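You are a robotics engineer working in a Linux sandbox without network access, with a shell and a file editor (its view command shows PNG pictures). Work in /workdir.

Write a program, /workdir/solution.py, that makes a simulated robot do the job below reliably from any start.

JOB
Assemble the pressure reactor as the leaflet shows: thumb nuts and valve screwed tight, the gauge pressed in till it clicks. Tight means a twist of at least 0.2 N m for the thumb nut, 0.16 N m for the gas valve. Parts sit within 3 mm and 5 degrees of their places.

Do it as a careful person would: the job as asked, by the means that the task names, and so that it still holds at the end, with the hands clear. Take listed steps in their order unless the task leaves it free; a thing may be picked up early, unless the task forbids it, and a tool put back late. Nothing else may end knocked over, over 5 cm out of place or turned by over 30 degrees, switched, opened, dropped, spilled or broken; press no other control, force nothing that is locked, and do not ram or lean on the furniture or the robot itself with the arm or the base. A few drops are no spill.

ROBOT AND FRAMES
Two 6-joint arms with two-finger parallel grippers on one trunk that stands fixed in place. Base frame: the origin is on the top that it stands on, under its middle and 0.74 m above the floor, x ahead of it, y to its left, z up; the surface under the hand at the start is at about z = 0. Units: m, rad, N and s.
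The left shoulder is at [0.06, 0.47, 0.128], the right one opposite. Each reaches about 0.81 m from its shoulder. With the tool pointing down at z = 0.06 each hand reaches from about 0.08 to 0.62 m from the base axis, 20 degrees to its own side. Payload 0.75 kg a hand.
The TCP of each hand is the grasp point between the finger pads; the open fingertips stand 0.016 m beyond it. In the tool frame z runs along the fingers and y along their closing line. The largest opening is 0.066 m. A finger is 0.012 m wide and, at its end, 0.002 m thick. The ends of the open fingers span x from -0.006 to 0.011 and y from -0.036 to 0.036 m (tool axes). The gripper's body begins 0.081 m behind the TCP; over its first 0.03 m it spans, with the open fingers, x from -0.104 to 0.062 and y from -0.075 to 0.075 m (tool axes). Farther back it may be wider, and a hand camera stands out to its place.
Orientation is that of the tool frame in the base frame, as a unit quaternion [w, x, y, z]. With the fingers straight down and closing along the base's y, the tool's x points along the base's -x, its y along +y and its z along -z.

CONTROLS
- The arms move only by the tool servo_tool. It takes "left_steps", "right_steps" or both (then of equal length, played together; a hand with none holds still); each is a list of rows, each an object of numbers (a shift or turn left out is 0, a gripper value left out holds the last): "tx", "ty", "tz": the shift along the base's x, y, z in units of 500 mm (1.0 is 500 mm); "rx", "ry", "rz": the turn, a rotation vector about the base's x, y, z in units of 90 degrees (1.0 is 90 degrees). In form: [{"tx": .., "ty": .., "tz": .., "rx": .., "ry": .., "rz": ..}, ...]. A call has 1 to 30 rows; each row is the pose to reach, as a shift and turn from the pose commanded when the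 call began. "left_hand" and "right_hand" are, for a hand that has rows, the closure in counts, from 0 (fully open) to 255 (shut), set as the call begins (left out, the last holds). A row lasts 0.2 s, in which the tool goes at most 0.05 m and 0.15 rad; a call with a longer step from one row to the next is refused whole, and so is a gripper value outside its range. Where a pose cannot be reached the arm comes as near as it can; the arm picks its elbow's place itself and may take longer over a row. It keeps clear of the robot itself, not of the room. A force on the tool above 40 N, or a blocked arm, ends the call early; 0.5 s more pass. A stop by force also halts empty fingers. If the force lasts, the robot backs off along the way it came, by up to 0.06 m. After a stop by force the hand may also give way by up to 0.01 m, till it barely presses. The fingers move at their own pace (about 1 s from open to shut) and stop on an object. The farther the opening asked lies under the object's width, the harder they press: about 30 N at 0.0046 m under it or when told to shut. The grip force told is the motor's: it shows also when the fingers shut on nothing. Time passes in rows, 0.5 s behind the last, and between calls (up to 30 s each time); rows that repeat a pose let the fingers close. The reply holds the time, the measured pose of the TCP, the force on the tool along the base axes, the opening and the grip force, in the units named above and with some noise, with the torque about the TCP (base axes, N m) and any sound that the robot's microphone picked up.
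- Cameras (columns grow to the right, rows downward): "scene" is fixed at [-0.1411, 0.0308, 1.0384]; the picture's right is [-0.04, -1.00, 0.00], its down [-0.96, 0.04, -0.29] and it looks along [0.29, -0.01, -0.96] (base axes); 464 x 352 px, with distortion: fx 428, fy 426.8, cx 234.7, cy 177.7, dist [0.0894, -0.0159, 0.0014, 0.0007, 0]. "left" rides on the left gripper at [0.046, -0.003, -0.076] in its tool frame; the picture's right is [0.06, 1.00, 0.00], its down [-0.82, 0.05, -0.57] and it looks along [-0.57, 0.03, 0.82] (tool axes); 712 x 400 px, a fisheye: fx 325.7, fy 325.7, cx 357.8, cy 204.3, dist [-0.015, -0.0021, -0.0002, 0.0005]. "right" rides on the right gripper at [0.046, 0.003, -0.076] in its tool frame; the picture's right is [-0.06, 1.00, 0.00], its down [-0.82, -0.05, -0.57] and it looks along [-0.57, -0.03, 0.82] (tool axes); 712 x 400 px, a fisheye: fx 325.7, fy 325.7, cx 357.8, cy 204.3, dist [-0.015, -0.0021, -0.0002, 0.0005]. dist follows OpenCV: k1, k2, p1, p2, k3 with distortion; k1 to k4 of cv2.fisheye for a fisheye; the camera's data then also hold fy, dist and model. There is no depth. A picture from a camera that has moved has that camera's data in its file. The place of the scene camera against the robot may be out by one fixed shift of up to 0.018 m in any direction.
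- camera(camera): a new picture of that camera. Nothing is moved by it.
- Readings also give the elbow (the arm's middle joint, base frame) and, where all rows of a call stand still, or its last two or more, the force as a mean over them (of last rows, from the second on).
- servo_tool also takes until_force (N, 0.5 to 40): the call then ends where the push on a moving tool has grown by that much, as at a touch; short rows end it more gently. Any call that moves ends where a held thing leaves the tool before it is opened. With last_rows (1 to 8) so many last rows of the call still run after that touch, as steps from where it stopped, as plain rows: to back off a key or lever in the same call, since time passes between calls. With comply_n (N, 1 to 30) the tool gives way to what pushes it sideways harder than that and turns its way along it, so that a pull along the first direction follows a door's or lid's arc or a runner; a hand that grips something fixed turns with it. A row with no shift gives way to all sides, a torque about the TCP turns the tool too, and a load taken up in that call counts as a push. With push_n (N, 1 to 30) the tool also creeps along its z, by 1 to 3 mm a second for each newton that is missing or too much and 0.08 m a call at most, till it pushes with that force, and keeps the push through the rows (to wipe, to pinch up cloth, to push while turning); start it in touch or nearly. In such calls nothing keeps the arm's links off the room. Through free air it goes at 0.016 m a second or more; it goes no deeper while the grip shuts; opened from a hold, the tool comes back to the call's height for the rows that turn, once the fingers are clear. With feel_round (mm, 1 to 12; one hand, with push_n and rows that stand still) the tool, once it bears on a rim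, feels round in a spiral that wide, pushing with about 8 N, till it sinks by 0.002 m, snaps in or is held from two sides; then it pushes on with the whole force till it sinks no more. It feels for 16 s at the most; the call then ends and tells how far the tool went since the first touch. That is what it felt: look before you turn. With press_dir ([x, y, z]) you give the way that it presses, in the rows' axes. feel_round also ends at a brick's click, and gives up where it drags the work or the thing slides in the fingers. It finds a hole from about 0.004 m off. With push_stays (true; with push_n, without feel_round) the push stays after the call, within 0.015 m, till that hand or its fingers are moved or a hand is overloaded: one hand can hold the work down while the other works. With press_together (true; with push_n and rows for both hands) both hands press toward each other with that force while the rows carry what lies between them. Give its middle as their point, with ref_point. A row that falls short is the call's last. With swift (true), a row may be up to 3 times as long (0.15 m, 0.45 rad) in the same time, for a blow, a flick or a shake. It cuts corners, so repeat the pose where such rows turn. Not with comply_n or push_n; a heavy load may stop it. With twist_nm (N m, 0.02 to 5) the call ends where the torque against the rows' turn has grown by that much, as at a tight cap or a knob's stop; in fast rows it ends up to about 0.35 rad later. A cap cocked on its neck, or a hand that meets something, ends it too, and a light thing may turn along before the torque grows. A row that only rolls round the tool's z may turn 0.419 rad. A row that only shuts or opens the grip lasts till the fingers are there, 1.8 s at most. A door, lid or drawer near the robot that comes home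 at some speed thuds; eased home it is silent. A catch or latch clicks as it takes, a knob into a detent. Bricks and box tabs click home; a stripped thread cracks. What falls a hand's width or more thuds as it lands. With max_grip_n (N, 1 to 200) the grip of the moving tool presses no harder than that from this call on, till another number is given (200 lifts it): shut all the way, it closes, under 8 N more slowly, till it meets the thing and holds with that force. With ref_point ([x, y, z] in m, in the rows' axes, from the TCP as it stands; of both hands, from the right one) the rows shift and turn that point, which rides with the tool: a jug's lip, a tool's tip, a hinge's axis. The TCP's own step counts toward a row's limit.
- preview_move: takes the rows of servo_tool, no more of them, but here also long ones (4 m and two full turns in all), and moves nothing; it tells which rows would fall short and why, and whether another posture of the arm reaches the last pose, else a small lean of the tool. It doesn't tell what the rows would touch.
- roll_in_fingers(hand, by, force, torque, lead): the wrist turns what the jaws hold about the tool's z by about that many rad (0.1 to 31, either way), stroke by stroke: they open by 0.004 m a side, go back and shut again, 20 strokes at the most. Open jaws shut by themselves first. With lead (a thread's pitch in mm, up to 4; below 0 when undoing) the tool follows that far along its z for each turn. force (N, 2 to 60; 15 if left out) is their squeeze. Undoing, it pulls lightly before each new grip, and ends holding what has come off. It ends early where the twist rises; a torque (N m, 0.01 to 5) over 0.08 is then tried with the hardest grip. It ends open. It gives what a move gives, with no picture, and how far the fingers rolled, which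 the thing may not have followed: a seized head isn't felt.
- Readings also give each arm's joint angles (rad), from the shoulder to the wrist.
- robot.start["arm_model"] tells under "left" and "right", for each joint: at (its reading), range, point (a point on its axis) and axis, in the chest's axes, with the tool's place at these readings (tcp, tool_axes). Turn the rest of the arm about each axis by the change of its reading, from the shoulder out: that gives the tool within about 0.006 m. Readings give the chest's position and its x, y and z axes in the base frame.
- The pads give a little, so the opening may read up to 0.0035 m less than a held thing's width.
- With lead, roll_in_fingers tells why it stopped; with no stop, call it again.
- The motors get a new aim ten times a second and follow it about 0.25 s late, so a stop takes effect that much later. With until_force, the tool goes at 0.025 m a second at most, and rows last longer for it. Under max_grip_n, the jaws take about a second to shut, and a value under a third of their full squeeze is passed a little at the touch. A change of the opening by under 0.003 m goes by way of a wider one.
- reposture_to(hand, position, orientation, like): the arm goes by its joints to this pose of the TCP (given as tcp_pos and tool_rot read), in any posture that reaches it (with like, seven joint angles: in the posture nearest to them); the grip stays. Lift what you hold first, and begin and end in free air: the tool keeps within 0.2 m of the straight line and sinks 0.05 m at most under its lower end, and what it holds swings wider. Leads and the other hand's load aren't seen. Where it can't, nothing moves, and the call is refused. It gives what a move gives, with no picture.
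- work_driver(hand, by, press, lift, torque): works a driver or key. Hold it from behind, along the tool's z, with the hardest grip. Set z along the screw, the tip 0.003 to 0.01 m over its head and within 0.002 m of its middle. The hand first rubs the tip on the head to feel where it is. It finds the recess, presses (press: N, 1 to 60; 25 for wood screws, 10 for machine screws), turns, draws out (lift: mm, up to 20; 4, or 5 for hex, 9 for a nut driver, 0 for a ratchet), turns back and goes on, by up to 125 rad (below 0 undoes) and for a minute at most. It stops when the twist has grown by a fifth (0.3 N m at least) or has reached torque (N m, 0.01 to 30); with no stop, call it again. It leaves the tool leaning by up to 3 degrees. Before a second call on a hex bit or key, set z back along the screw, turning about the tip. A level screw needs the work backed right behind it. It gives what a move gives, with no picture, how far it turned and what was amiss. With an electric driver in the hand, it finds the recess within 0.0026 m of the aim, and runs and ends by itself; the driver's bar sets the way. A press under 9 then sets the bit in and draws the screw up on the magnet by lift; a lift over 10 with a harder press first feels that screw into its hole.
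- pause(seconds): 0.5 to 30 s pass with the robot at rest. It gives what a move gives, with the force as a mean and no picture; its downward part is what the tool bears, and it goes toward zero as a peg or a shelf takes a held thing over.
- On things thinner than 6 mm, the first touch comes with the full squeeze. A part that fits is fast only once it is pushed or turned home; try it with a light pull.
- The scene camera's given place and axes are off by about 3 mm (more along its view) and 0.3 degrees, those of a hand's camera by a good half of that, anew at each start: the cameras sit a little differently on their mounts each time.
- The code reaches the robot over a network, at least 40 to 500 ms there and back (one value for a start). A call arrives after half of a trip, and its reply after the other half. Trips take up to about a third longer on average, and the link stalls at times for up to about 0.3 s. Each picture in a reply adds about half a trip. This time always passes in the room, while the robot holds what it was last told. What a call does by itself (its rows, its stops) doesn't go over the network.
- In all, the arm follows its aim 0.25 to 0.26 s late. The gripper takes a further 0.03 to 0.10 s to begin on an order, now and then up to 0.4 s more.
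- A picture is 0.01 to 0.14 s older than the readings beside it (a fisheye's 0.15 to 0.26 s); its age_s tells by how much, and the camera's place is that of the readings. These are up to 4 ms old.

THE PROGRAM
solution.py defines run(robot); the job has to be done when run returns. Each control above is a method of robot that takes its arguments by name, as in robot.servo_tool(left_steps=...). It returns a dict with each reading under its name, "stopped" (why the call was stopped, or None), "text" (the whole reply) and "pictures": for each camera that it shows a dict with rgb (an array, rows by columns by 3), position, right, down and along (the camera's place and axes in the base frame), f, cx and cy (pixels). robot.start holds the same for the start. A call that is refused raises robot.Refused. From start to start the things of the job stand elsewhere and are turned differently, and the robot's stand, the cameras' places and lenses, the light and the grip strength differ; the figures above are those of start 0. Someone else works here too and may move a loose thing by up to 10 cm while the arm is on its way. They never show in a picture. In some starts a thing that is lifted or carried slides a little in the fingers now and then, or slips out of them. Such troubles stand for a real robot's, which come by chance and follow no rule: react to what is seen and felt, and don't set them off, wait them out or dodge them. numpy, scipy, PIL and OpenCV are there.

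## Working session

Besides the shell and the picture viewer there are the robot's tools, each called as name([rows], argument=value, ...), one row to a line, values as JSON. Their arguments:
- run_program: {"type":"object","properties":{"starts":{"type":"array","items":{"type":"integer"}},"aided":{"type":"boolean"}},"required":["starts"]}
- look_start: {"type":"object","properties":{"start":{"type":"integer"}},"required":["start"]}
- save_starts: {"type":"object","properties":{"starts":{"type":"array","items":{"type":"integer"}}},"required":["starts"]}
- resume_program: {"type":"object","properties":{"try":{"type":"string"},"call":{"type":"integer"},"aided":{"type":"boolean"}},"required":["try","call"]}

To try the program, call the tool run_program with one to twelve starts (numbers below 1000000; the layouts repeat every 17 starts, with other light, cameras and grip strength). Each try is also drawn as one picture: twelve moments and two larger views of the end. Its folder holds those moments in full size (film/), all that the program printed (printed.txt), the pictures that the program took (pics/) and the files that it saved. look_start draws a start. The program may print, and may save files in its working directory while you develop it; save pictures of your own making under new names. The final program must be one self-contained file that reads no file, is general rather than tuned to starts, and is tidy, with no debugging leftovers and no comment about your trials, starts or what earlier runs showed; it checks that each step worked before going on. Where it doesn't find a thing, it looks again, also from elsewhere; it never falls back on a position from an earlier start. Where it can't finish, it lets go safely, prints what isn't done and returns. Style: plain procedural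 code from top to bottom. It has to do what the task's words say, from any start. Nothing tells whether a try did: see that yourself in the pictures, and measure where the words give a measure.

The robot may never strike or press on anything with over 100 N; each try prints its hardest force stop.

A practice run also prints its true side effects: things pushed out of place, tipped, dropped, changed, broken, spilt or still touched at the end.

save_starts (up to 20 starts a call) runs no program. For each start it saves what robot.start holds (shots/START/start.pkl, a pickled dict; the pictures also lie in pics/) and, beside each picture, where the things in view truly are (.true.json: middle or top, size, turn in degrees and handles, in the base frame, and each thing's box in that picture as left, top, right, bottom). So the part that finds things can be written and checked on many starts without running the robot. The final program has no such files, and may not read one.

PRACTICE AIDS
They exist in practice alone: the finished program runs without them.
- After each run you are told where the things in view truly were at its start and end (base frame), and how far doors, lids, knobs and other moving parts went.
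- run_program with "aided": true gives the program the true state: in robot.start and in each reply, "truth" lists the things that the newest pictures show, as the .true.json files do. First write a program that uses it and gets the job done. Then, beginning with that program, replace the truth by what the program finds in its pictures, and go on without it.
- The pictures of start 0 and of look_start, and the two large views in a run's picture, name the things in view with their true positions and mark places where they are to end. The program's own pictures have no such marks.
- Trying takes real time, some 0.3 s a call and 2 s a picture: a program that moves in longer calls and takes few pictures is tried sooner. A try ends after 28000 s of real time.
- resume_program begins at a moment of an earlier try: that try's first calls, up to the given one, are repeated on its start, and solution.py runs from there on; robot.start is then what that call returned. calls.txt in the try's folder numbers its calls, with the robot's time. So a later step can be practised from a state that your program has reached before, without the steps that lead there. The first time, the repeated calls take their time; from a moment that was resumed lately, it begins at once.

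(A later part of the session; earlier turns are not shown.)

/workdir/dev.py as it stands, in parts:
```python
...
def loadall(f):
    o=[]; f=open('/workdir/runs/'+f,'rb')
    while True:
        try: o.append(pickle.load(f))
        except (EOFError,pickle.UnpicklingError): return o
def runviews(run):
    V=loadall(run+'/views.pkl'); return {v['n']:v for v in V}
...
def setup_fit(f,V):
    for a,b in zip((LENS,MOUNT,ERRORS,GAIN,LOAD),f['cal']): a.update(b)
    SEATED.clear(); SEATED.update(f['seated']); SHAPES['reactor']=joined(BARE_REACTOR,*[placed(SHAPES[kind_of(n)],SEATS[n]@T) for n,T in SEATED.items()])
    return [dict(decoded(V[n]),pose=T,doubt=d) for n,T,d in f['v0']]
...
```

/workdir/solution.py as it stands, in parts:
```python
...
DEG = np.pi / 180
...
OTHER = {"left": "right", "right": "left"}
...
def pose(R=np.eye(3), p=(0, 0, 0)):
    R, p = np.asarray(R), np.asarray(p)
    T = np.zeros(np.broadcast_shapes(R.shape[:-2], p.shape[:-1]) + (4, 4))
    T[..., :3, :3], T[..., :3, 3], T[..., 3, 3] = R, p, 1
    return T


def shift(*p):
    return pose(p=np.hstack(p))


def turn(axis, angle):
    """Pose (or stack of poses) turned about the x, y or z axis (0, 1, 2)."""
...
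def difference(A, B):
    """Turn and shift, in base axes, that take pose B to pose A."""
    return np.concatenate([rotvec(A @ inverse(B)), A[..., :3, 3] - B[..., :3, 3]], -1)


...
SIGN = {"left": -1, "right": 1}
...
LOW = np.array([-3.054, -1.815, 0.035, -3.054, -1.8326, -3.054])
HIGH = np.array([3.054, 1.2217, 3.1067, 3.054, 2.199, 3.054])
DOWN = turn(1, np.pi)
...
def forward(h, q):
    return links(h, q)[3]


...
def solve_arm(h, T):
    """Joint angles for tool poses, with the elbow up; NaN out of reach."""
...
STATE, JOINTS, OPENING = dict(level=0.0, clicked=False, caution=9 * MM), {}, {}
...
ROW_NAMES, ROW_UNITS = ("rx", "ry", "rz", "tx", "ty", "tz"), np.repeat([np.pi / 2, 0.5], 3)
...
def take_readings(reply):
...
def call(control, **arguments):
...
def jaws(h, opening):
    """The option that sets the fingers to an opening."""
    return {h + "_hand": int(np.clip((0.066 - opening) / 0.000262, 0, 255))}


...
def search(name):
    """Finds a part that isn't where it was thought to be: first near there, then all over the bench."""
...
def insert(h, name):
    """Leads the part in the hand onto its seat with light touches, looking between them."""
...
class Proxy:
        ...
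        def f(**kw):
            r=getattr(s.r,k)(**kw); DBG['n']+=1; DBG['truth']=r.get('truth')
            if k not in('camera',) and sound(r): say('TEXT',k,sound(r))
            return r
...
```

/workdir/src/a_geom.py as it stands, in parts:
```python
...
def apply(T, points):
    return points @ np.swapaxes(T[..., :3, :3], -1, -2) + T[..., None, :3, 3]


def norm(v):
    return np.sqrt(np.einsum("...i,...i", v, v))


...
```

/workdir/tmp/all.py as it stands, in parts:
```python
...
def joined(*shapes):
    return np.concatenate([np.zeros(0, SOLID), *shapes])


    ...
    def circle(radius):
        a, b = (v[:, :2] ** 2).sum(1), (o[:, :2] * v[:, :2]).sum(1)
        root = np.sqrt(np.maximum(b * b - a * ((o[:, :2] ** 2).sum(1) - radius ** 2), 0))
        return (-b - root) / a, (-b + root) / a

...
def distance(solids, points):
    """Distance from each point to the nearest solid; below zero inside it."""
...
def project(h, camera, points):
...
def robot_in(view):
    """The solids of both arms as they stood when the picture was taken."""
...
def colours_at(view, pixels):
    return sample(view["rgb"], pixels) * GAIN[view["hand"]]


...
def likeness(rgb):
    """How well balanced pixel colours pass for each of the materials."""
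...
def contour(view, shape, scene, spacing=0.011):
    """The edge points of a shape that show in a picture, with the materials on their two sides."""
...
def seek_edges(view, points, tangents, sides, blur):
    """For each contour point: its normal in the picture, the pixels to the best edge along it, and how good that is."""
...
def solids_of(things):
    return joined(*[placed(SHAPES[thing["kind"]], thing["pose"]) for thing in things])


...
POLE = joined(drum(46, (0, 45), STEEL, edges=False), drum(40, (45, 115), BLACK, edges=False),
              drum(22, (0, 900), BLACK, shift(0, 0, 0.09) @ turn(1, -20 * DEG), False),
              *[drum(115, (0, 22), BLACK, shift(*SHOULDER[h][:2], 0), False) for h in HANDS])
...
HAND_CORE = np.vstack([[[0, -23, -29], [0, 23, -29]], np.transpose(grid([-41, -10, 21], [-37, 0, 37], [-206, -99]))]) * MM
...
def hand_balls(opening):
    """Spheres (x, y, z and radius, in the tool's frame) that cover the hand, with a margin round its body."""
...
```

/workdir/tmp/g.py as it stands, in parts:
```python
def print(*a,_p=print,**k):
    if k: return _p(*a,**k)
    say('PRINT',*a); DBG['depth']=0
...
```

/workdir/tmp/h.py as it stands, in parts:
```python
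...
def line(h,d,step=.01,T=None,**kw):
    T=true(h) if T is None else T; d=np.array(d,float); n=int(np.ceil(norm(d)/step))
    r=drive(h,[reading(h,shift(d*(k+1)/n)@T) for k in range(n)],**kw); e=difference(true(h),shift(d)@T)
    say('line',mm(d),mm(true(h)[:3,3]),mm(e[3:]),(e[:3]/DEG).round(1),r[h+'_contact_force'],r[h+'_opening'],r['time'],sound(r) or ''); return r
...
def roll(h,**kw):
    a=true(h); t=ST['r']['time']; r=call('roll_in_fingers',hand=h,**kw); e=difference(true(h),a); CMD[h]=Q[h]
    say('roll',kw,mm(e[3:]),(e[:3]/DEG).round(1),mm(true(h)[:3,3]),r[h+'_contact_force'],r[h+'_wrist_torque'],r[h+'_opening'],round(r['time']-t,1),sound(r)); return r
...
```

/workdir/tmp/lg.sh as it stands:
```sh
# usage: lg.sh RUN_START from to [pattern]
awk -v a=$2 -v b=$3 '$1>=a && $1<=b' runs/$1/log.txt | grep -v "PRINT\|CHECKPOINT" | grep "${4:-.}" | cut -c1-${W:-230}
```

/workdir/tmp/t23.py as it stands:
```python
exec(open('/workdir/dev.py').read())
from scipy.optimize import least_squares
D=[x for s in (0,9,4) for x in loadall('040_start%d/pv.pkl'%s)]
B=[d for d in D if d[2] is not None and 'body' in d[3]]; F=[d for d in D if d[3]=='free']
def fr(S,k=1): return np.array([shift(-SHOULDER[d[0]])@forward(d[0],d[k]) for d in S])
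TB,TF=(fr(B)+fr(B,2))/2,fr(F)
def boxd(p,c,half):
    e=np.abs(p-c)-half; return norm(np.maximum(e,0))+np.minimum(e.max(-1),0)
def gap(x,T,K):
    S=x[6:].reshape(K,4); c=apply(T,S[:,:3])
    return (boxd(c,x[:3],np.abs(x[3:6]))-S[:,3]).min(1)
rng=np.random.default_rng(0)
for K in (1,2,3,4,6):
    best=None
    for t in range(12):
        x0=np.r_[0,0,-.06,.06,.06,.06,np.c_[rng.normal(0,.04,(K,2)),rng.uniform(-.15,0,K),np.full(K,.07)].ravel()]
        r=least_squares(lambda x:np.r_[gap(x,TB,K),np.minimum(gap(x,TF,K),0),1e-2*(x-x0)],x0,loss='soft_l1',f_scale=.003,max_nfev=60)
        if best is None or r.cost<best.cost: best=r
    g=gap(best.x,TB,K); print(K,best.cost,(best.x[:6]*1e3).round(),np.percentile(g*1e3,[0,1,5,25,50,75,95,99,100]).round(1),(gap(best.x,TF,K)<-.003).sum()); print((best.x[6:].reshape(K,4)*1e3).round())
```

```bash
cd /workdir && cat tmp/pv.py; cat tmp/t22.py; cat tmp/t25.py; head -c 1500 runs/039_start0/pv.txt
```

```text
import pickle,os,re
def run(robot):
    STATE["robot"]=robot; take_readings(robot.start); START=int(os.getcwd().split('start')[-1]); h='right' if START%2==0 else 'left'
    rng=np.random.default_rng(START); f=open('pv.pkl','wb')
    o=OTHER[h]; qo=np.array([10,-10,80,0,90,0])*DEG; T=forward(o,qo)
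    call("reposture_to", hand=o, position=T[:3, 3].tolist(), like=np.insert(qo, 2, 0).tolist(), orientation=np.roll(Rotation.from_matrix(T[:3, :3]).as_quat(), 1).tolist())
    q=np.array([60,0,80,0,90,0])*DEG; T=forward(h,q)
    call("reposture_to", hand=h, position=T[:3, 3].tolist(), like=np.insert(q, 2, 0).tolist(), orientation=np.roll(Rotation.from_matrix(T[:3, :3]).as_quat(), 1).tolist())
    def prev(path):
        rows=difference(forward(h,path),T)/ROW_UNITS
        try: t=robot.preview_move(**{h+'_steps':[dict(zip(ROW_NAMES,r)) for r in rows.tolist()]})['text']
        except robot.Refused as e: return -1,str(e)
        m=re.search(r'\(row (\d+): ([^;)]*)',t)
        return (int(m.group(1))-1,m.group(2)) if m else (None,t)
    n=0
    while n<260:
        goal=rng.uniform([-10,-70,130,-100,15,-165],[140,25,172,100,122,165])*DEG
        G=forward(h,goal)
        if G[2,3]<-.02 or norm(G[:2,3]-SHOULDER[h][:2])>.2 or G[2,2]>.3: continue
        n+=1
        mid=goal.copy(); mid[2]=85*DEG; mid[1]=min(goal[1],0)*.3+goal[1]*.7
        lead=np.linspace(q,mid,9)[1:]; path=np.linspace(mid,goal,23)[1:]
        k,why=prev(np.r_[lead,path])
        if k is None: pickle.dump((h,goal,None,'free'),f); continue
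        if k<9: pickle.dump((h,None,None,why),f); continue
        a,b=path[k-9],path[k-8]
        fine=np.linspace(a,b,13)[1:]; k2,why2=prev(np.r_[lead,np.linspace(mid,a,9)[1:],fine])
        if k2 is None or k2<16: pickle.dump((h,None,None,'odd '+why),f); continue
        pickle.dump((h,np.r_[[a],fine][k2-16],fine[k2-16],why2),f); f.flush()
exec(open('/workdir/dev.py').read())
D=[x for s in (0,9,4) for x in loadall('040_start%d/pv.pkl'%s)]
B=[d for d in D if d[2] is not None and 'body' in d[3]]; F=[d for d in D if d[3]=='free']
def plot(f):
    im=np.full((420,420,3),255,np.uint8)
    for g in range(-300,301,50):
        cv2.line(im,(210+int(g*.8),0),(210+int(g*.8),420),(200,200,200) if g else (0,0,0)); cv2.line(im,(0,210+int(g*.8)),(420,210+int(g*.8)),(200,200,200) if g else (0,0,0))
    for S,c in ((F,(0,180,0)),(B,(0,0,255))):
        for h,a,*_ in S:
            x,y=f(h,a); cv2.circle(im,(210+int(x*800),210-int(y*800)),2,c,-1)
    return im
def pt(h,a,z): return ((forward(h,a)@shift(0,0,z))[:3,3]-SHOULDER[h])*[1,SIGN[h],1]
ims=[plot(lambda h,a:(norm(pt(h,a,z)[:2]),pt(h,a,z)[2])) for z in (0,-.1,-.2)]+[plot(lambda h,a:pt(h,a,z)[:2]) for z in (0,-.1,-.2)]
cv2.imwrite('tmp/m.png',np.vstack([np.hstack(ims[:3]),np.hstack(ims[3:])]))
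exec(open('/workdir/tmp/t23.py').read().split('rng=')[0])
def ups(S): return np.array([(links(d[0],d[1])[0]@turn(1,d[1][1]))[:3,2] for d in S])
UB,UF=ups(B),ups(F)
def corners(lo,hi,n=4):
    g=np.transpose(grid(*[np.linspace(0,1,n)]*3)); g=g[((g==0)|(g==1)).sum(1)>=2]; return lo+g*(hi-lo)
def parts(x,T,U):
    P=np.vstack([corners(x[8+6*k:11+6*k],x[11+6*k:14+6*k]) for k in range((len(x)-8)//6)]); c=apply(T,P)
    a=boxd(c,x[:3],np.abs(x[3:6])).min(1)-.01
    b=norm(c-U[:,None]*np.clip((c*U[:,None]).sum(-1,keepdims=True),x[7],.33)).min(1)-x[6]
    return a,b
def gap(x,T,U): return np.minimum(*parts(x,T,U))
rng=np.random.default_rng(0)
for K in (1,2):
    best=None
    for t in range(6):
        x0=np.r_[0,0,-.09,.1,.1,.04,.06,0,[-.03,-.05,-.09,.03,.05,.016,-.1,-.075,-.19,.06,.075,-.08][:6*K]]; x1=x0+rng.normal(0,.015,len(x0))*(t>0)
        r=least_squares(lambda x:np.r_[gap(x,TB,UB),np.minimum(gap(x,TF,UF),0),1e-2*(x-x0)],x1,loss='soft_l1',f_scale=.003,max_nfev=50)
        if best is None or r.cost<best.cost: best=r
    g=gap(best.x,TB,UB); a,b=parts(best.x,TB,UB); print(K,best.cost,(best.x*1e3).round(),np.percentile(g*1e3,[0,1,5,25,50,75,95,99,100]).round(1),(gap(best.x,TF,UF)<-.003).sum(),(a<b).mean())
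[ 50.        -20.        165.         15.         60.          4.0193524] {'stopped': None, 'text': "right hand would fall short: row 17, 18, 19, 20, 21, 22, 23, 24, 25, 26, 27, 28, 29, 30 (row 17: the arm would meet the robot's body; short by 0.008 m and 0.017 rad; no clear posture reaches the last pose from here)", 'right hand would fall short': "row 17, 18, 19, 20, 21, 22, 23, 24, 25, 26, 27, 28, 29, 30 (row 17: the arm would meet the robot's body; short by 0.008 m and 0.017 rad; no clear posture reaches the last pose from here)", 'truth': [{'name': 'white liner', 'centre': [0.181, 0.331, 0.046], 'size': [0.044, 0.044, 0.091], 'yaw': 105.0, 'tilt': 0, 'foot_top_z': [0.0, 0.091]}, {'name': 'liner lid', 'centre': [0.477, 0.231, 0.008], 'size': [0.044, 0.044, 0.015], 'yaw': 62.0, 'tilt': 0, 'foot_top_z': [0.0, 0.015]}, {'name': 'red gasket', 'centre': [0.142, 0.156, 0.029], 'size': [0.058, 0.057, 0.006], 'yaw': -86.0, 'tilt': 0, 'foot_top_z': [0.026, 0.032]}, {'name': 'reactor head', 'centre': [0.252, 0.164, 0.041], 'size': [0.104, 0.104, 0.042], 'yaw': -86.0, 'tilt': 0, 'foot_top_z': [0.02, 0.062]}, {'name': 'thumb nut', 'centre': [0.086, -0.203, 0.016], 'size': [0.026, 0.026, 0.031], 'yaw': -143.0, 'tilt': 0, 'foot_top_z': [0.0, 0.031]}, {'name': 'thumb nut', 'centre': [0.208, -0.339, 0.016], 'size': [0.026, 0.026, 0.031], 'yaw': -116.0, 'tilt': 0, 'foot_top_z': [0.0, 0.031]}, {'name': 'thumb nut', 'centre': [0.147, 0.04, 0.016], 'size': [0.026, 0.026, 0.031], 'yaw': 89.0, 
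```

```bash
cd /workdir && cat > tmp/pv2.py <<'E'
import pickle,os,re
def run(robot):
    STATE["robot"]=robot; take_readings(robot.start); START=int(os.getcwd().split('start')[-1]); h='right' if START%2==0 else 'left'; side=-SIGN[h]
    rng=np.random.default_rng(START); f=open('pv.pkl','wb')
    o=OTHER[h]; qo=np.array([10,-10,80,0,90,0])*DEG; T=forward(o,qo)
    call("reposture_to", hand=o, position=T[:3, 3].tolist(), like=np.insert(qo, 2, 0).tolist(), orientation=np.roll(Rotation.from_matrix(T[:3, :3]).as_quat(), 1).tolist())
    q=np.array([60,10,70,0,90,0])*DEG; T=forward(h,q)
    call("reposture_to", hand=h, position=T[:3, 3].tolist(), like=np.insert(q, 2, 0).tolist(), orientation=np.roll(Rotation.from_matrix(T[:3, :3]).as_quat(), 1).tolist())
    if START>=4: robot.servo_tool(**{h+'_steps':[{}]},**jaws(h,.03))
    def prev(path):
        rows=difference(forward(h,path),T)/ROW_UNITS
        try: t=robot.preview_move(**{h+'_steps':[dict(zip(ROW_NAMES,r)) for r in rows.tolist()]})['text']
        except robot.Refused as e: return -1,str(e)
        m=re.search(r'\(row (\d+): ([^;)]*)',t)
        return (int(m.group(1))-1,m.group(2)) if m else (None,t)
    n=0
    while n<220:
        z=rng.uniform(0.0,.12) if rng.random()<.75 else rng.uniform(.1,.3); az=side*rng.uniform(-25,120)*DEG; u=np.array([np.cos(az),np.sin(az),0])
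        R=turn(2,az+rng.normal(0,1))@turn(1,rng.uniform(0,65)*DEG)@turn(2,rng.uniform(-np.pi,np.pi))@DOWN
        P=shift(z*Z-max(z-.05,0)*.36*X)@pose(p=np.outer(np.linspace(.22,0.02,23),u))@R
        Q=solve_arm(h,P); ok=((Q>LOW+.05)&(Q<HIGH-.05)).all(1)&(Q[:,2]>.4)&(Q[:,4]>.25)
        if not ok[:19].all() or np.abs(np.diff(Q[:19],axis=0)).max()>.3: continue
        Q=Q[:np.argmin(np.r_[ok,False])]
        n+=1
        mid=Q[0]; lead=np.linspace(q,mid,9)[1:]; path=Q[1:]
        k,why=prev(np.r_[lead,path])
        if k is None: pickle.dump((h,Q[-1],None,'free'),f); continue
        if k<9: pickle.dump((h,None,None,why),f); continue
        a,b=path[k-9],path[k-8]
        fine=np.linspace(a,b,9)[1:]; k2,why2=prev(np.r_[lead,np.linspace(mid,a,9)[1:],fine])
        if k2 is None or k2<16: pickle.dump((h,None,None,'odd '+why),f); continue
        pickle.dump((h,np.r_[[a],fine][k2-16],fine[k2-16],why2),f); f.flush()
E
cat src/*.py tmp/pv2.py > solution.py; cat tmp/t23.py
```

```text
exec(open('/workdir/dev.py').read())
from scipy.optimize import least_squares
D=[x for s in (0,9,4) for x in loadall('040_start%d/pv.pkl'%s)]
B=[d for d in D if d[2] is not None and 'body' in d[3]]; F=[d for d in D if d[3]=='free']
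def fr(S,k=1): return np.array([shift(-SHOULDER[d[0]])@forward(d[0],d[k]) for d in S])
TB,TF=(fr(B)+fr(B,2))/2,fr(F)
def boxd(p,c,half):
    e=np.abs(p-c)-half; return norm(np.maximum(e,0))+np.minimum(e.max(-1),0)
def gap(x,T,K):
    S=x[6:].reshape(K,4); c=apply(T,S[:,:3])
    return (boxd(c,x[:3],np.abs(x[3:6]))-S[:,3]).min(1)
rng=np.random.default_rng(0)
for K in (1,2,3,4,6):
    best=None
    for t in range(12):
        x0=np.r_[0,0,-.06,.06,.06,.06,np.c_[rng.normal(0,.04,(K,2)),rng.uniform(-.15,0,K),np.full(K,.07)].ravel()]
        r=least_squares(lambda x:np.r_[gap(x,TB,K),np.minimum(gap(x,TF,K),0),1e-2*(x-x0)],x0,loss='soft_l1',f_scale=.003,max_nfev=60)
        if best is None or r.cost<best.cost: best=r
    g=gap(best.x,TB,K); print(K,best.cost,(best.x[:6]*1e3).round(),np.percentile(g*1e3,[0,1,5,25,50,75,95,99,100]).round(1),(gap(best.x,TF,K)<-.003).sum()); print((best.x[6:].reshape(K,4)*1e3).round())
```

run_program(starts=[0,1,4,9], aided=true)

```text
start 0: the program ran to its end; ended at 41 s after 411 calls; force stops 0; side effects: none; picture: runs/043_start0/film.png
truly, at the start (base frame, m): white liner middle [0.181, 0.331, 0.046], turned 105.0 degrees; liner lid middle [0.477, 0.231, 0.008], turned 62.0 degrees; red gasket middle [0.142, 0.156, 0.029], turned -86.0 degrees; reactor head middle [0.252, 0.164, 0.041], turned -86.0 degrees; thumb nut middle [0.086, -0.203, 0.016], turned -143.0 degrees; thumb nut middle [0.208, -0.339, 0.016], turned -116.0 degrees; thumb nut middle [0.147, 0.04, 0.016], turned 89.0 degrees; thumb nut middle [0.268, 0.029, 0.016], turned 34.0 degrees; gas valve middle [0.119, -0.143, 0.03], turned 107.0 degrees; pressure gauge middle [0.177, -0.368, 0.019], turned -23.0 degrees; leaflet middle [0.475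, -0.202, 0.133], turned -88.0 degrees; parts board middle [0.207, 0.16, 0.016], turned -86.0 degrees; parts board middle [0.215, -0.26, 0.012], turned -90.0 degrees
truly, at the end (base frame, m): white liner middle [0.181, 0.331, 0.046], turned 105.0 degrees; liner lid middle [0.477, 0.231, 0.008], turned 62.0 degrees; red gasket middle [0.142, 0.156, 0.029], turned -86.0 degrees; reactor head middle [0.252, 0.164, 0.041], turned -86.0 degrees; thumb nut middle [0.086, -0.203, 0.016], turned -143.0 degrees; thumb nut middle [0.208, -0.339, 0.016], turned -116.0 degrees; thumb nut middle [0.147, 0.04, 0.016], turned 89.0 degrees; thumb nut middle [0.268, 0.029, 0.016], turned 34.0 degrees; gas valve middle [0.119, -0.143, 0.03], turned 107.0 degrees; pressure gauge middle [0.177, -0.368, 0.019], turned -23.0 degrees; leaflet middle [0.475, -0.202, 0.133], turned -88.0 degrees; parts board middle [0.215, -0.26, 0.012], turned -90.0 degrees; parts board middle [0.207, 0.16, 0.016], turned -86.0 degrees

start 1: the program ran to its end; ended at 69 s after 415 calls; force stops 0; side effects: none; picture: runs/043_start1/film.png
truly, at the start (base frame, m): white liner middle [0.364, 0.25, 0.046], turned 63.0 degrees; liner lid middle [0.244, 0.348, 0.008], turned 44.0 degrees; red gasket middle [0.109, 0.204, 0.029], turned -83.0 degrees; reactor head middle [0.219, 0.216, 0.041], turned -83.0 degrees; thumb nut middle [0.373, -0.093, 0.016], turned -71.0 degrees; thumb nut middle [0.076, -0.29, 0.016], turned 150.0 degrees; thumb nut middle [0.255, -0.22, 0.028], turned 149.0 degrees; thumb nut middle [0.136, 0.022, 0.016], turned -170.0 degrees; gas valve middle [0.331, -0.211, 0.03], turned 162.0 degrees; pressure gauge middle [0.193, -0.283, 0.038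], turned -22.0 degrees; leaflet middle [0.505, -0.022, 0.133], turned -91.0 degrees; parts board middle [0.18, -0.202, 0.012], turned -66.0 degrees; parts board middle [0.174, 0.211, 0.016], turned -83.0 degrees; green sample tube middle [0.309, -0.515, 0.101], turned -90.0 degrees; red sample tube middle [0.361, -0.515, 0.101], turned -90.0 degrees; yellow sample tube middle [0.257, -0.515, 0.101], turned -90.0 degrees
truly, at the end (base frame, m): white liner middle [0.364, 0.25, 0.046], turned 63.0 degrees; liner lid middle [0.244, 0.348, 0.008], turned 44.0 degrees; red gasket middle [0.109, 0.204, 0.029], turned -83.0 degrees; reactor head middle [0.219, 0.216, 0.041], turned -83.0 degrees; thumb nut middle [0.373, -0.093, 0.016], turned -71.0 degrees; thumb nut middle [0.076, -0.29, 0.016], turned 150.0 degrees; thumb nut middle [0.255, -0.22, 0.028], turned 149.0 degrees; thumb nut middle [0.136, 0.022, 0.016], turned -170.0 degrees; gas valve middle [0.331, -0.211, 0.03], turned 162.0 degrees; pressure gauge middle [0.193, -0.283, 0.038], turned -22.0 degrees; blue sample tube middle [0.413, -0.515, 0.101], turned -90.0 degrees; red sample tube middle [0.361, -0.515, 0.101], turned -90.0 degrees; green sample tube middle [0.309, -0.515, 0.101], turned -90.0 degrees; leaflet middle [0.505, -0.022, 0.133], turned -91.0 degrees; parts board middle [0.174, 0.211, 0.016], turned -83.0 degrees; yellow sample tube middle [0.257, -0.515, 0.101], turned -90.0 degrees

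start 4: the program ran to its end; ended at 82 s after 409 calls; force stops 0; side effects: none; picture: runs/043_start4/film.png
truly, at the start (base frame, m): white liner middle [0.379, 0.097, 0.046], turned -11.0 degrees; liner lid middle [0.057, 0.295, 0.008], turned 80.0 degrees; red gasket middle [0.165, 0.272, 0.029], turned -84.0 degrees; reactor head middle [0.275, 0.284, 0.041], turned -84.0 degrees; thumb nut middle [0.187, -0.017, 0.016], turned -78.0 degrees; thumb nut middle [0.1, -0.01, 0.016], turned 83.0 degrees; thumb nut middle [0.344, -0.221, 0.016], turned -156.0 degrees; thumb nut middle [0.2, -0.084, 0.028], turned -131.0 degrees; gas valve middle [0.36, 0.028, 0.03], turned -113.0 degrees; pressure gauge middle [0.159, 0.083, 0.038], turned -10.0 degrees; parts board middle [0.265, -0.11, 0.012], turned -90.0 degrees; parts board middle [0.23, 0.279, 0.016], turned -84.0 degrees; leaflet middle [0.522, 0.004, 0.133], turned -90.0 degrees; yellow sample tube middle [0.257, -0.415, 0.101], turned -90.0 degrees; green sample tube middle [0.309, -0.415, 0.101], turned -90.0 degrees; red sample tube middle [0.361, -0.415, 0.101], turned -90.0 degrees
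truly, at the end (base frame, m): white liner middle [0.379, 0.097, 0.046], turned -11.0 degrees; liner lid middle [0.057, 0.295, 0.008], turned 80.0 degrees; red gasket middle [0.165, 0.272, 0.029], turned -84.0 degrees; reactor head middle [0.275, 0.284, 0.041], turned -84.0 degrees; thumb nut middle [0.187, -0.017, 0.016], turned -78.0 degrees; thumb nut middle [0.1, -0.01, 0.016], turned 83.0 degrees; thumb nut middle [0.344, -0.221, 0.016], turned -156.0 degrees; thumb nut middle [0.2, -0.084, 0.028], turned -131.0 degrees; gas valve middle [0.36, 0.028, 0.03], turned -113.0 degrees; pressure gauge middle [0.159, 0.083, 0.038], turned -10.0 degrees; parts board middle [0.265, -0.11, 0.012], turned -90.0 degrees; leaflet middle [0.522, 0.004, 0.133], turned -90.0 degrees; red sample tube middle [0.361, -0.415, 0.101], turned -90.0 degrees; blue sample tube middle [0.413, -0.415, 0.101], turned -90.0 degrees; parts board middle [0.23, 0.279, 0.016], turned -84.0 degrees; tube holder middle [0.335, -0.415, 0.026], turned -90.0 degrees

start 9: the program ran to its end; ended at 74 s after 413 calls; force stops 0; side effects: none; picture: runs/043_start9/film.png
truly, at the start (base frame, m): white liner middle [0.479, 0.374, 0.046], turned -167.0 degrees; liner lid middle [0.067, 0.311, 0.008], turned 95.0 degrees; red gasket middle [0.156, 0.133, 0.029], turned -79.0 degrees; reactor head middle [0.264, 0.154, 0.041], turned -79.0 degrees; thumb nut middle [0.043, -0.164, 0.016], turned -116.0 degrees; thumb nut middle [0.409, -0.16, 0.016], turned -78.0 degrees; thumb nut middle [0.309, -0.228, 0.013], turned -84.0 degrees; thumb nut middle [0.108, -0.169, 0.028], turned 75.0 degrees; gas valve middle [0.021, -0.249, 0.013], turned 103.0 degrees; pressure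 gauge middle [0.228, -0.315, 0.038], turned 10.0 degrees; parts board middle [0.22, 0.146, 0.016], turned -79.0 degrees; parts board middle [0.175, -0.194, 0.012], turned -84.0 degrees; leaflet middle [0.534, -0.09, 0.133], turned -90.0 degrees; green sample tube middle [0.309, -0.515, 0.101], turned -90.0 degrees; yellow sample tube middle [0.257, -0.515, 0.101], turned -90.0 degrees; red sample tube middle [0.361, -0.515, 0.101], turned -90.0 degrees
truly, at the end (base frame, m): white liner middle [0.479, 0.374, 0.046], turned -167.0 degrees; liner lid middle [0.067, 0.311, 0.008], turned 95.0 degrees; red gasket middle [0.156, 0.133, 0.029], turned -79.0 degrees; reactor head middle [0.264, 0.154, 0.041], turned -79.0 degrees; thumb nut middle [0.043, -0.164, 0.016], turned -116.0 degrees; thumb nut middle [0.409, -0.16, 0.016], turned -78.0 degrees; thumb nut middle [0.309, -0.228, 0.013], turned -84.0 degrees; thumb nut middle [0.108, -0.169, 0.028], turned 75.0 degrees; gas valve middle [0.021, -0.249, 0.013], turned 103.0 degrees; pressure gauge middle [0.228, -0.315, 0.038], turned 10.0 degrees; blue sample tube middle [0.413, -0.515, 0.101], turned -90.0 degrees; parts board middle [0.22, 0.146, 0.016], turned -79.0 degrees; red sample tube middle [0.361, -0.515, 0.101], turned -90.0 degrees; green sample tube middle [0.309, -0.515, 0.101], turned -90.0 degrees; leaflet middle [0.534, -0.09, 0.133], turned -90.0 degrees; tube holder middle [0.335, -0.515, 0.026], turned -90.0 degrees
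```

```bash
cd /workdir && cat > tmp/t40.py <<'E'
exec(open('/workdir/dev.py').read())
from scipy.optimize import least_squares
from collections import Counter
D={s:loadall('043_start%d/pv.pkl'%s) for s in (0,1,4,9)}
print(Counter(d[3][:50]+str(d[1] is None) for s in D for d in D[s]).most_common(6))
for s in D:
    B=[d for d in D[s] if d[2] is not None and 'body' in d[3]]
    T=np.array([forward(d[0],d[1]) for d in B]); balls=hand_balls(.066 if s<4 else .03)
    g=(distance(POLE[:3],apply(T,balls[:,:3]))-balls[:,3]); 
    print(s,len(B),np.percentile(g.min(1)*1e3,[0,5,25,50,75,95,100]).round(),np.percentile(distance(POLE[:3],apply(T,HAND_CORE)).min(1)*1e3,[0,5,25,50,75,95,100]).round())
B=[d for s in D for d in D[s] if d[2] is not None and 'body' in d[3]]; F=[d for s in D for d in D[s] if d[3]=='free']
def plot(f):
    im=np.full((420,420,3),255,np.uint8)
    for g in range(-300,301,50):
        cv2.line(im,(210+int(g*.8),0),(210+int(g*.8),420),(200,200,200) if g else (0,0,0)); cv2.line(im,(0,330+int(g*.8)),(420,330+int(g*.8)),(200,200,200) if g else (0,0,0))
    for S,c in ((F,(0,180,0)),(B,(0,0,255))):
        for h,a,*_ in S:
            x,y=f(h,a); cv2.circle(im,(210+int(x*800),330-int(y*800)),2,c,-1)
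    return im
def pt(h,a,z): return (forward(h,a)@shift(0,0,z))[:3,3]
ims=[plot(lambda h,a:(norm(pt(h,a,z)[:2]),pt(h,a,z)[2])) for z in (0,-.03,-.1)]+[plot(lambda h,a:pt(h,a,z)[1::-1]*(pt(h,a,z)[2]<.12)) for z in (0,-.03,-.1)]
cv2.imwrite('tmp/m.png',np.vstack([np.hstack(ims[:3]),np.hstack(ims[3:])]))
E
python3 tmp/t40.py
```

```text
[("the arm would meet the robot's bodyFalse", 693), ("odd the arm would meet the robot's bodyTrue", 65), ('joint 6 at its end (1 is at the shoulderTrue', 56), ("the arm would meet the robot's bodyTrue", 52), ('freeFalse', 6), ("the arm can't take that pose from this postureTrue", 5)]
0 166 [-44. -25. -14.  -9.  -2.   5.   9.] [-7. 11. 20. 29. 36. 48. 65.]
1 179 [-34. -25. -15. -10.  -2.   6.  10.] [-6.  9. 20. 28. 35. 51. 67.]
4 170 [-46. -27. -17. -10.  -5.   6.   8.] [-18.   7.  16.  24.  32.  49.  63.]
9 178 [-38. -27. -16.  -9.  -3.   6.   9.] [-1.  6. 19. 25. 32. 46. 62.]
```

View /workdir/tmp/m.png

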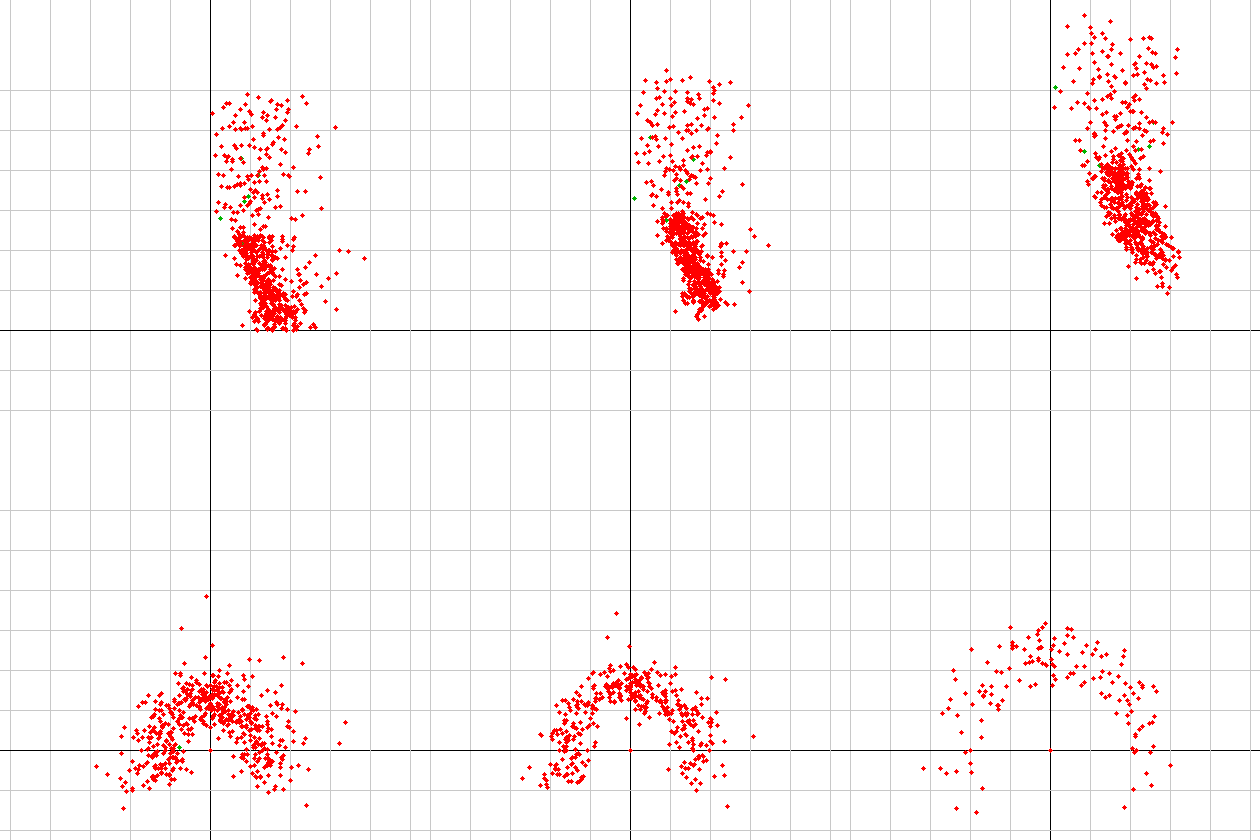

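```bash
cd /workdir && cat > tmp/t41.py <<'E'
exec(open('/workdir/dev.py').read())
from scipy.optimize import least_squares
D={s:loadall('043_start%d/pv.pkl'%s) for s in (0,1,4,9)}
R=[]
for s in D:
    B=[d for d in D[s] if d[2] is not None and 'body' in d[3]]
    T=np.array([forward(d[0],d[1]) for d in B]); balls=hand_balls(.066 if s<4 else .03); c=apply(T,balls[:,:3])
    G=np.array([[(distance(POLE[k:k+1],c[:,sel])-balls[sel,3]).min(1) for k in range(3)] for sel in (slice(0,54),slice(54,None))]).reshape(6,-1)*1e3
    w=G.argmin(0)
    print(s,*['%s n%d %s'%(nm,(w==k).sum(),np.percentile(G[k,w==k],[0,25,50,75,100]).round() if (w==k).any() else '') for k,nm in enumerate('f-foot f-mid f-pole b-foot b-mid b-pole'.split())],sep='\n   ')
for m in loadall('042_start164/mov.pkl'):
    if not m['ok']:
        print(m['n'],[((distance(POLE[:3],apply(forward(m['h'],q),hand_balls(.055)[:54,:3]))-hand_balls(.055)[:54,3]).min()*1e3).round() for q in (m['q'],m['aims'][-1])])
E
python3 tmp/t41.py
```

```text
0
   f-foot n16 [-11.   3.   5.   6.   8.]
   f-mid n51 [-17. -11.  -8.  -6.   9.]
   f-pole n27 [-11.  -2.  -0.   1.   4.]
   b-foot n0 
   b-mid n22 [-29. -20. -13.  -6.   7.]
   b-pole n50 [-44. -22. -16. -10.  -2.]
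1
   f-foot n23 [-6.  1.  6.  7. 10.]
   f-mid n53 [-15. -12. -10.  -8.   6.]
   f-pole n24 [-10.  -3.  -1.   0.   2.]
   b-foot n0 
   b-mid n23 [-34. -22. -14.  -3.   7.]
   b-pole n56 [-32. -22. -18. -11.   5.]
4
   f-foot n16 [1. 4. 5. 7. 8.]
   f-mid n50 [-17. -12. -10.  -6.   7.]
   f-pole n18 [-10.  -5.  -2.  -0.   6.]
   b-foot n0 
   b-mid n23 [-39. -23. -14.  -6.   5.]
   b-pole n63 [-46. -24. -18. -11.  -2.]
9
   f-foot n26 [-8.  3.  4.  7.  9.]
   f-mid n43 [-18. -13. -10.  -7.   6.]
   f-pole n14 [-6. -4. -0.  1.  3.]
   b-foot n0 
   b-mid n29 [-38. -21. -13.  -5.   4.]
   b-pole n66 [-37. -21. -14.  -8.   2.]
99 [np.float64(11.0), np.float64(2.0)]
108 [np.float64(10.0), np.float64(-1.0)]
131 [np.float64(10.0), np.float64(-1.0)]
140 [np.float64(9.0), np.float64(2.0)]
149 [np.float64(6.0), np.float64(-3.0)]
```

```bash
cd /workdir && W=200 sh tmp/lg.sh 042_start176 84 112 | grep -v "travel" | head -40; echo; W=200 sh tmp/lg.sh 042_start165 825 870 | grep -v "travel" | head -50; W=200 sh tmp/lg.sh 042_start170 745 765 | grep -v "travel" | head -50;  W=200 sh tmp/lg.sh 042_start176 270 300 | grep -v "travel" | head -50
```

```text
88 t204 c84   fit#18 [29] lid m0.73 n97 d[-1.4 -1.2 -1.7] r[ 1.  -1.6 -0. ] e[0.2 0.1 0.4]
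90 t211 c85   fit#19 [29, 30] lid m0.74 n193 d[2.  1.2 2.5] r[-1.6  1.2 -0. ] e[0.1 0.1 0.1]
93 t214 c85   settle right 3 [-0.5 -0.7 -0.3] [ 0.9 -0.3 -0.2]  [-0.5, -3.2, -1.0]
95 t216 c85   settle right 2 [ 0.8 -0.1 -0.9] [0.  0.1 0. ]  [-0.3, -3.3, 0.3]
96 t218 c85   grip right 0.3 44.0 18.1 False
98 t221 c85   glide right [-0.9 -0.1 -4.3]  [0.4, 0.5, -2.3] 60.2 
98 t221 c85 SETBACK in pick the fingers missed the lid
99 t223 c85 PUT_ON lid
99 t223 c85 SEARCH lid
106 t241 c88 find lid (array([ 28.5, -88.6,  10.4]), 1, 0.73) TRUE [([0.031, -0.089, 0.008], 0)]
106 t241 c89 PLAN lid right w 44.0 open 60.0 slant 12 at [ 28.5 -88.6  10.4] relay None
106 t241 c89 PICK lid
108 t247 c90   fit#20 [34] lid m0.64 n116 d[ 0.9  1.5 -0.1] r[ 1.3 -1.   0. ] e[0.3 0.3 0.3]
110 t252 c90   fit#21 [34, 35] lid m0.71 n188 d[-1.  -1.2  0.8] r[0.2 0.2 0. ] e[0.1 0.1 0.1]
111 t254 c90   settle right 1 [ 0.4  0.  -0.9] [-0.7 -0.3 -0.1]  [-0.1, -0.7, -1.4]

825 t1411 c195   fit#190 [126, 127] reactor m0.76 n538 d[-0.8  0.5 -1.6] r[-0.1  0.9  0. ] e[0.2 0.2 0.2]
825 t1411 c195   fit#191 [126, 127] valve m0.75 n208 d[ 0.1 -0.1  0.2] r[ 0.3 -0.2 -0.7] e[0.1 0.1 0.3]
825 t1411 c195   fit#192 [126, 127] valve m0.51 n198 d[-0.2 -0.3 -7.2] r[ 1.7  6.6 -1.8] e[0.2 0.2 0.4]
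825 t1411 c195   fit#193 [126, 127] valve m0.76 n208 d[-0.1 -0.1 -4.6] r[ 0.3 -0.2 -0.7] e[0.1 0.1 0.3]
825 t1411 c195 INSPECT valve [  0.2   0.4 149.2] tilt 0.4 yaw 2.7 TRUE valve [0.243, -0.009, 0.18] yaw 4.0 tilt 0 z [0.15, 0.21]
825 t1411 c195 STEP screw_down ('valve', 0.27) True
825 t1411 c195 PUT_ON gauge
825 t1411 c199 PLAN gauge left w 49.6 open 58.6 slant 64 at [306.9 133.8  17.4] relay (array([139.2,  17.3,   3.2]), 65)
825 t1411 c199 PICK gauge
829 t1424 c200   fit#194 [128] gauge m0.83 n154 d[ 1.2 -0.5 -3. ] r[-0.6 -4.3  2. ] e[0.2 0.1 0.4]
831 t1430 c200   fit#195 [128, 129] gauge m0.56 n305 d[0.1 0.1 0.5] r[ 5.1  1.9 -1. ] e[0.1 0.1 0.1]
832 t1431 c200   settle left 1 [-0.2  0.1 -1.4] [0.1 0.2 0.2]  [-0.4, 0.6, -2.1]
834 t1434 c200   settle left 2 [5.  1.1 4.5] [-0.6 -1.   0.3]  [-4.0, 13.6, 14.8]
837 t1437 c200   glide left [-2.2 -1.2 -3.9]  [1.7, -2.5, -2.9] 58.7 
837 t1437 c200 SETBACK in pick the fingers missed the gauge
838 t1438 c200 PUT_ON gauge
838 t1438 c200 SEARCH gauge
846 t1459 c206 find gauge (array([308.5, 133.9,  17.3]), 106, 0.65) TRUE [([0.298, 0.128, 0.021], 106)]
846 t1459 c212 PLAN gauge left w 49.6 open 65.6 slant 90 at [308.5 133.9  17.3] relay (array([428.3, 307.1,  10.5]), 90)
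846 t1459 c212 PICK gauge
848 t1477 c212   fit#196 [133] gauge m0.76 n151 d[-0.1 -1.7 -0.7] r[-1.4 -1.7  1.1] e[0.1 0.3 0.2]
850 t1482 c212   fit#197 [133, 134] gauge m0.68 n289 d[-0.6  2.4  0.5] r[-2.6 -0.1 -0.1] e[0.1 0.1 0.1]
854 t1486 c212   settle left 4 [-0.1 -0.1 -2.4] [ 1.   1.  -0.1]  [3.2, -3.8, -0.3]
858 t1490 c212   settle left 4 [-0.4  0.3 -0.9] [0.1 0.2 0.1]  [-2.4, 1.6, -1.1]
859 t1491 c212   grip left 49.0 49.6 32.5 True
860 t1493 c213   glide left [-1.   0.6 -2.9]  [-0.5, -0.5, -3.0] 49.0 
860 t1493 c213 PUT_DOWN left
862 t1499 c213   fit#198 [135] gauge m0.85 n115 d[-0.9 -0.1 -0.8] r[-0.8  0.8  0.5] e[0.1 0.1 0.2]
863 t1501 c213   settle left 1 [-0.3 -0.7  1.2] [-0.1  0.2  0.2]  [0.2, -0.2, 0.9]
864 t1502 c213   glide left [ 0.  -0.5  1.3]  [-0.8, 1.1, 8.1] 49.0 
866 t1505 c213   glide left [ 0.2  0.7 -2.1]  [0.4, 0.6, -2.0] 59.8 
866 t1505 c213 SEARCH gauge
745 t1356 c180   spin 0.10 felt 0.337 lag 1.59 turned 18.6 [  0.2  -1.3 181.6] [0.3, 0.8, 5.4] 25.5 TRUE valve [0.238, -0.067, 0.18] yaw -66.0 tilt 0 z [0.15, 0.21]  -1.0 tilt 0 z [0.118, 0.16]
748 t1359 c181   glide right [-0.1 -0.2  1.1]  [-2.2, -4.4, -2.8] 41.4 
750 t1359 c181   fit#190 [122, 123] reactor m0.78 n544 d[ 0.1  1.  -0.6] r[0.2 0.  0.1] e[0.2 0.2 0.2]
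750 t1359 c181   fit#191 [122, 123] valve m0.73 n207 d[-0.5 -0.3 -0.2] r[-0.  -0.2 -1.2] e[0.1 0.1 0.3]
750 t1359 c182   fit#192 [122, 123] valve m0.56 n202 d[ -0.4  -0.7 -11.9] r[ 5.   1.5 -1.2] e[0.1 0.1 0.4]
750 t1359 c182   fit#193 [122, 123] valve m0.73 n207 d[-0.5 -0.2 -5. ] r[-0.  -0.2 -1.2] e[0.1 0.1 0.3]
750 t1359 c182 INSPECT valve [  0.1  -0.1 148.8] tilt 0.2 yaw -66.9 TRUE valve [0.238, -0.067, 0.18] yaw -66.0 tilt 0 z [0.15, 0.21]
750 t1359 c182 STEP screw_down ('valve', 0.27) True
750 t1359 c182 PUT_ON gauge
750 t1359 c183 PLAN gauge right w 21.6 open 37.6 slant 36 at [ 174.1 -352.5   22.5] relay None
750 t1359 c183 PICK gauge
753 t1367 c183   fit#194 [124] gauge m0.22 n189 d[-0.8  1.  -3.1] r[-11.8   6.4  13.5] e[0.5 0.4 0.6]
753 t1367 c183 SETBACK in pick the gauge isn't where it was
754 t1369 c183 PUT_ON gauge
754 t1369 c183 SEARCH gauge
761 t1385 c191 find gauge (array([ 179. , -352.2,   10.6]), 88, 0.49) TRUE [([0.182, -0.37, 0.011], 90)]
761 t1385 c192 PLAN gauge right w 49.6 open 65.6 slant 54 at [ 179.  -352.2   10.6] relay None
761 t1385 c192 PICK gauge
763 t1396 c192   fit#195 [128] gauge m0.47 n214 d[-1.1  0.1 -1.1] r[-1.2 -1.6 -0.3] e[0.3 0.1 0.2]
765 t1402 c192   fit#196 [128, 129] gauge m0.51 n432 d[2.5 0.3 0.8] r[-1.1 -0.   0.5] e[0.1 0.  0.1]
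765 t1402 c192   settle right 0 [-0.8 -0.3 -1.1] [ 1.3 -0.2 -0.5]  [1.0, 0.1, 1.3]
275 t583 c155 find nut (array([ 85.5, -97. ,  14.1]), 89, 0.82) TRUE [([0.354, -0.014, 0.016], 0), ([0.06, -0.314, 0.016], 0), ([0.079, -0.1, 0.013], 90), ([0.264, -0.031, 0.15], 0)]
275 t583 c157 PLAN second nut right w 25.2 open 41.2 slant 84 at [ 85.5 -97.   14.1] relay None
275 t583 c157 PICK second nut
278 t596 c157   fit#102 [76] nut m0.77 n116 d[-0.3 -0.1 -0.2] r[ 0.8 -3.  -1.9] e[0.2 0.3 0.4]
280 t604 c158   fit#103 [76, 77] nut m0.81 n225 d[-0.1  0.2 -0.1] r[-0.3  1.   1.1] e[0.1 0.1 0.1]
280 t604 c158   settle right 0 [-0.6 -0.6  0.9] [ 0.1 -0.6 -1.1]  [-0.1, -1.8, 0.5]
281 t606 c158   settle right 1 [ 0.3 -0.5 -0.3] [ 0.  -0.1 -0.5]  [-0.4, -0.1, 1.7]
282 t607 c158   grip right 24.6 25.2 25.8 True
283 t607 c158 TEXT servo_tool ['stopped in row 6 (right hand): the held thing left the tool; the commanded pose is now the measured one']
283 t609 c158 SETBACK in send a part slipped out of the fingers
287 t615 c158   glide right [ 0.2 -0.8 -2.4]  [0.1, -1.3, -2.3] 12.2 
287 t615 c158 PUT_ON second nut
287 t615 c158 SEARCH second nut
294 t628 c161 find nut (array([ 82.1, -98.7,  15.6]), 73, 0.79) TRUE [([0.354, -0.014, 0.016], 0), ([0.06, -0.314, 0.016], 0), ([0.076, -0.102, 0.012], 75), ([0.264, -0.031, 0.15], 0)]
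294 t628 c162 PLAN second nut right w 25.2 open 41.2 slant 72 at [ 82.1 -98.7  15.6] relay None
294 t628 c162 PICK second nut
296 t635 c163   fit#104 [81] nut m0.78 n115 d[ 0.3  0.  -0.9] r[-0.4  1.8 -0.5] e[0.3 0.2 0.4]
299 t644 c163   fit#105 [81, 82] nut m0.80 n220 d[-0.1 -0.1  0.3] r[ 0.4 -1.4 -0. ] e[0.1 0.1 0.1]
299 t644 c163   settle right 0 [1.5 0.6 2.9] [-0.   1.4  0.2]  [0.2, -0.4, 1.4]
300 t646 c163   settle right 1 [-0.3  0.1  0.5] [-0.3 -0.1  0.1]  [0.3, 0.7, 1.6]
```

```bash
cd /workdir && cat tmp/t27.py; python3 tmp/t27.py 042_start170 196
```

```text
import sys; sys.path.insert(0,'/workdir')
from dev import *
run=sys.argv[1]; V=runviews(run); F=loadall(run+'/fits.pkl'); ims=[]
for k in map(int,sys.argv[2:]):
    f=F[k]; views=setup_fit(f,V); S=solids_of(f['t1']); c=middle(f['t1'][-1])
    if f['t1'][-1]['kind']=='reactor': c=f['t1'][-1]['pose'][:3,3]+[0,0,.1]
    for v,T in zip(views,f['v1']): ims.append(crop(v,c,.09,S,420,cam=T))
show(ims,3)
```

View /workdir/tmp/m.png

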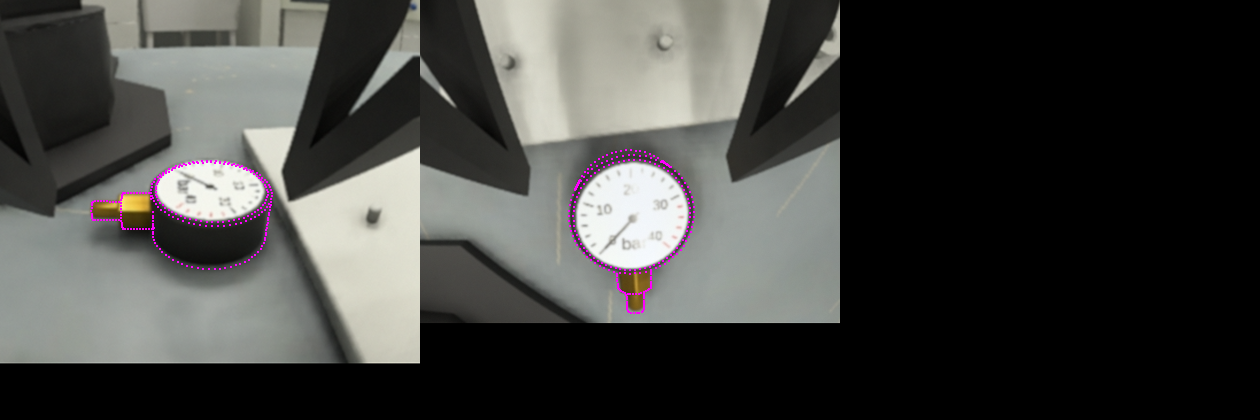

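```bash
cd /workdir && cat > tmp/t42.py <<'E'
import sys; sys.path.insert(0,'/workdir')
from dev import *
run=sys.argv[1]; V=runviews(run); F=loadall(run+'/fits.pkl'); ims=[]
NM='bench steel white black brass red green blue'.split()
for k in map(int,sys.argv[2:]):
    f=F[k]; views=setup_fit(f,V); t=f['t1'][-1]; S=solids_of([t])
    for v,T in zip(views,f['v1']):
        v['pose']=T; scene=joined(S,solids_of(f['others']),robot_in(v))
        for i in range(len(S)):
            p,tg,sd,w=contour(v,S[i:i+1],scene)
            if not len(p): continue
            reach=1.2*max(1,.22/norm(p.mean(0)-T[:3,3])); n,off,m=seek_edges(v,p,tg,sd,reach)
            for key in sorted(set(map(tuple,sd))):
                sel=(sd==key).all(1)
                if sel.sum()>5: print(k,v['n'],'solid',i,NM[key[0]],NM[key[1]],sel.sum(),'w %.1f merit %.2f off %.2f'%(w[sel].mean(),m[sel].mean(),np.median(off[sel])))
        c=project(v['hand'],T,apply(t['pose'],np.array([[.011,.012,.05]]))); print(colours_at(v,c),likeness(colours_at(v,c)))
E
python3 tmp/t42.py 042_start170 196
```

```text
196 128 solid 0 white bench 17 w 1.0 merit 0.32 off 0.29
196 128 solid 0 black bench 52 w 1.0 merit 0.37 off -0.76
196 128 solid 0 black white 18 w 1.0 merit 0.16 off 0.66
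196 128 solid 1 bench brass 6 w 1.0 merit 0.88 off 1.51
196 128 solid 1 black brass 6 w 1.0 merit 0.43 off 1.97
196 128 solid 1 brass bench 15 w 1.0 merit 0.48 off -0.73
196 128 solid 2 bench brass 7 w 1.0 merit 0.85 off -0.15
196 128 solid 2 brass bench 14 w 1.0 merit 0.78 off -1.42
196 128 solid 3 white bench 18 w 1.0 merit 0.22 off 1.49
196 128 solid 3 white black 54 w 1.0 merit 0.30 off -0.84
[[191.1  206.67 214.54]] [[1.   1.   0.17 0.   0.   0.   0.   0.  ]]
196 129 solid 0 bench black 13 w 1.0 merit 0.98 off 0.08
196 129 solid 0 black bench 84 w 1.0 merit 0.78 off -0.80
196 129 solid 0 black brass 6 w 1.0 merit 0.46 off -1.11
196 129 solid 1 brass bench 14 w 1.0 merit 0.92 off -0.75
196 129 solid 2 brass bench 12 w 1.0 merit 0.62 off -2.55
196 129 solid 3 white black 72 w 1.0 merit 0.23 off -1.61
[[189.54 207.51 222.65]] [[1. 1. 0. 0. 0. 0. 0. 0.]]
```

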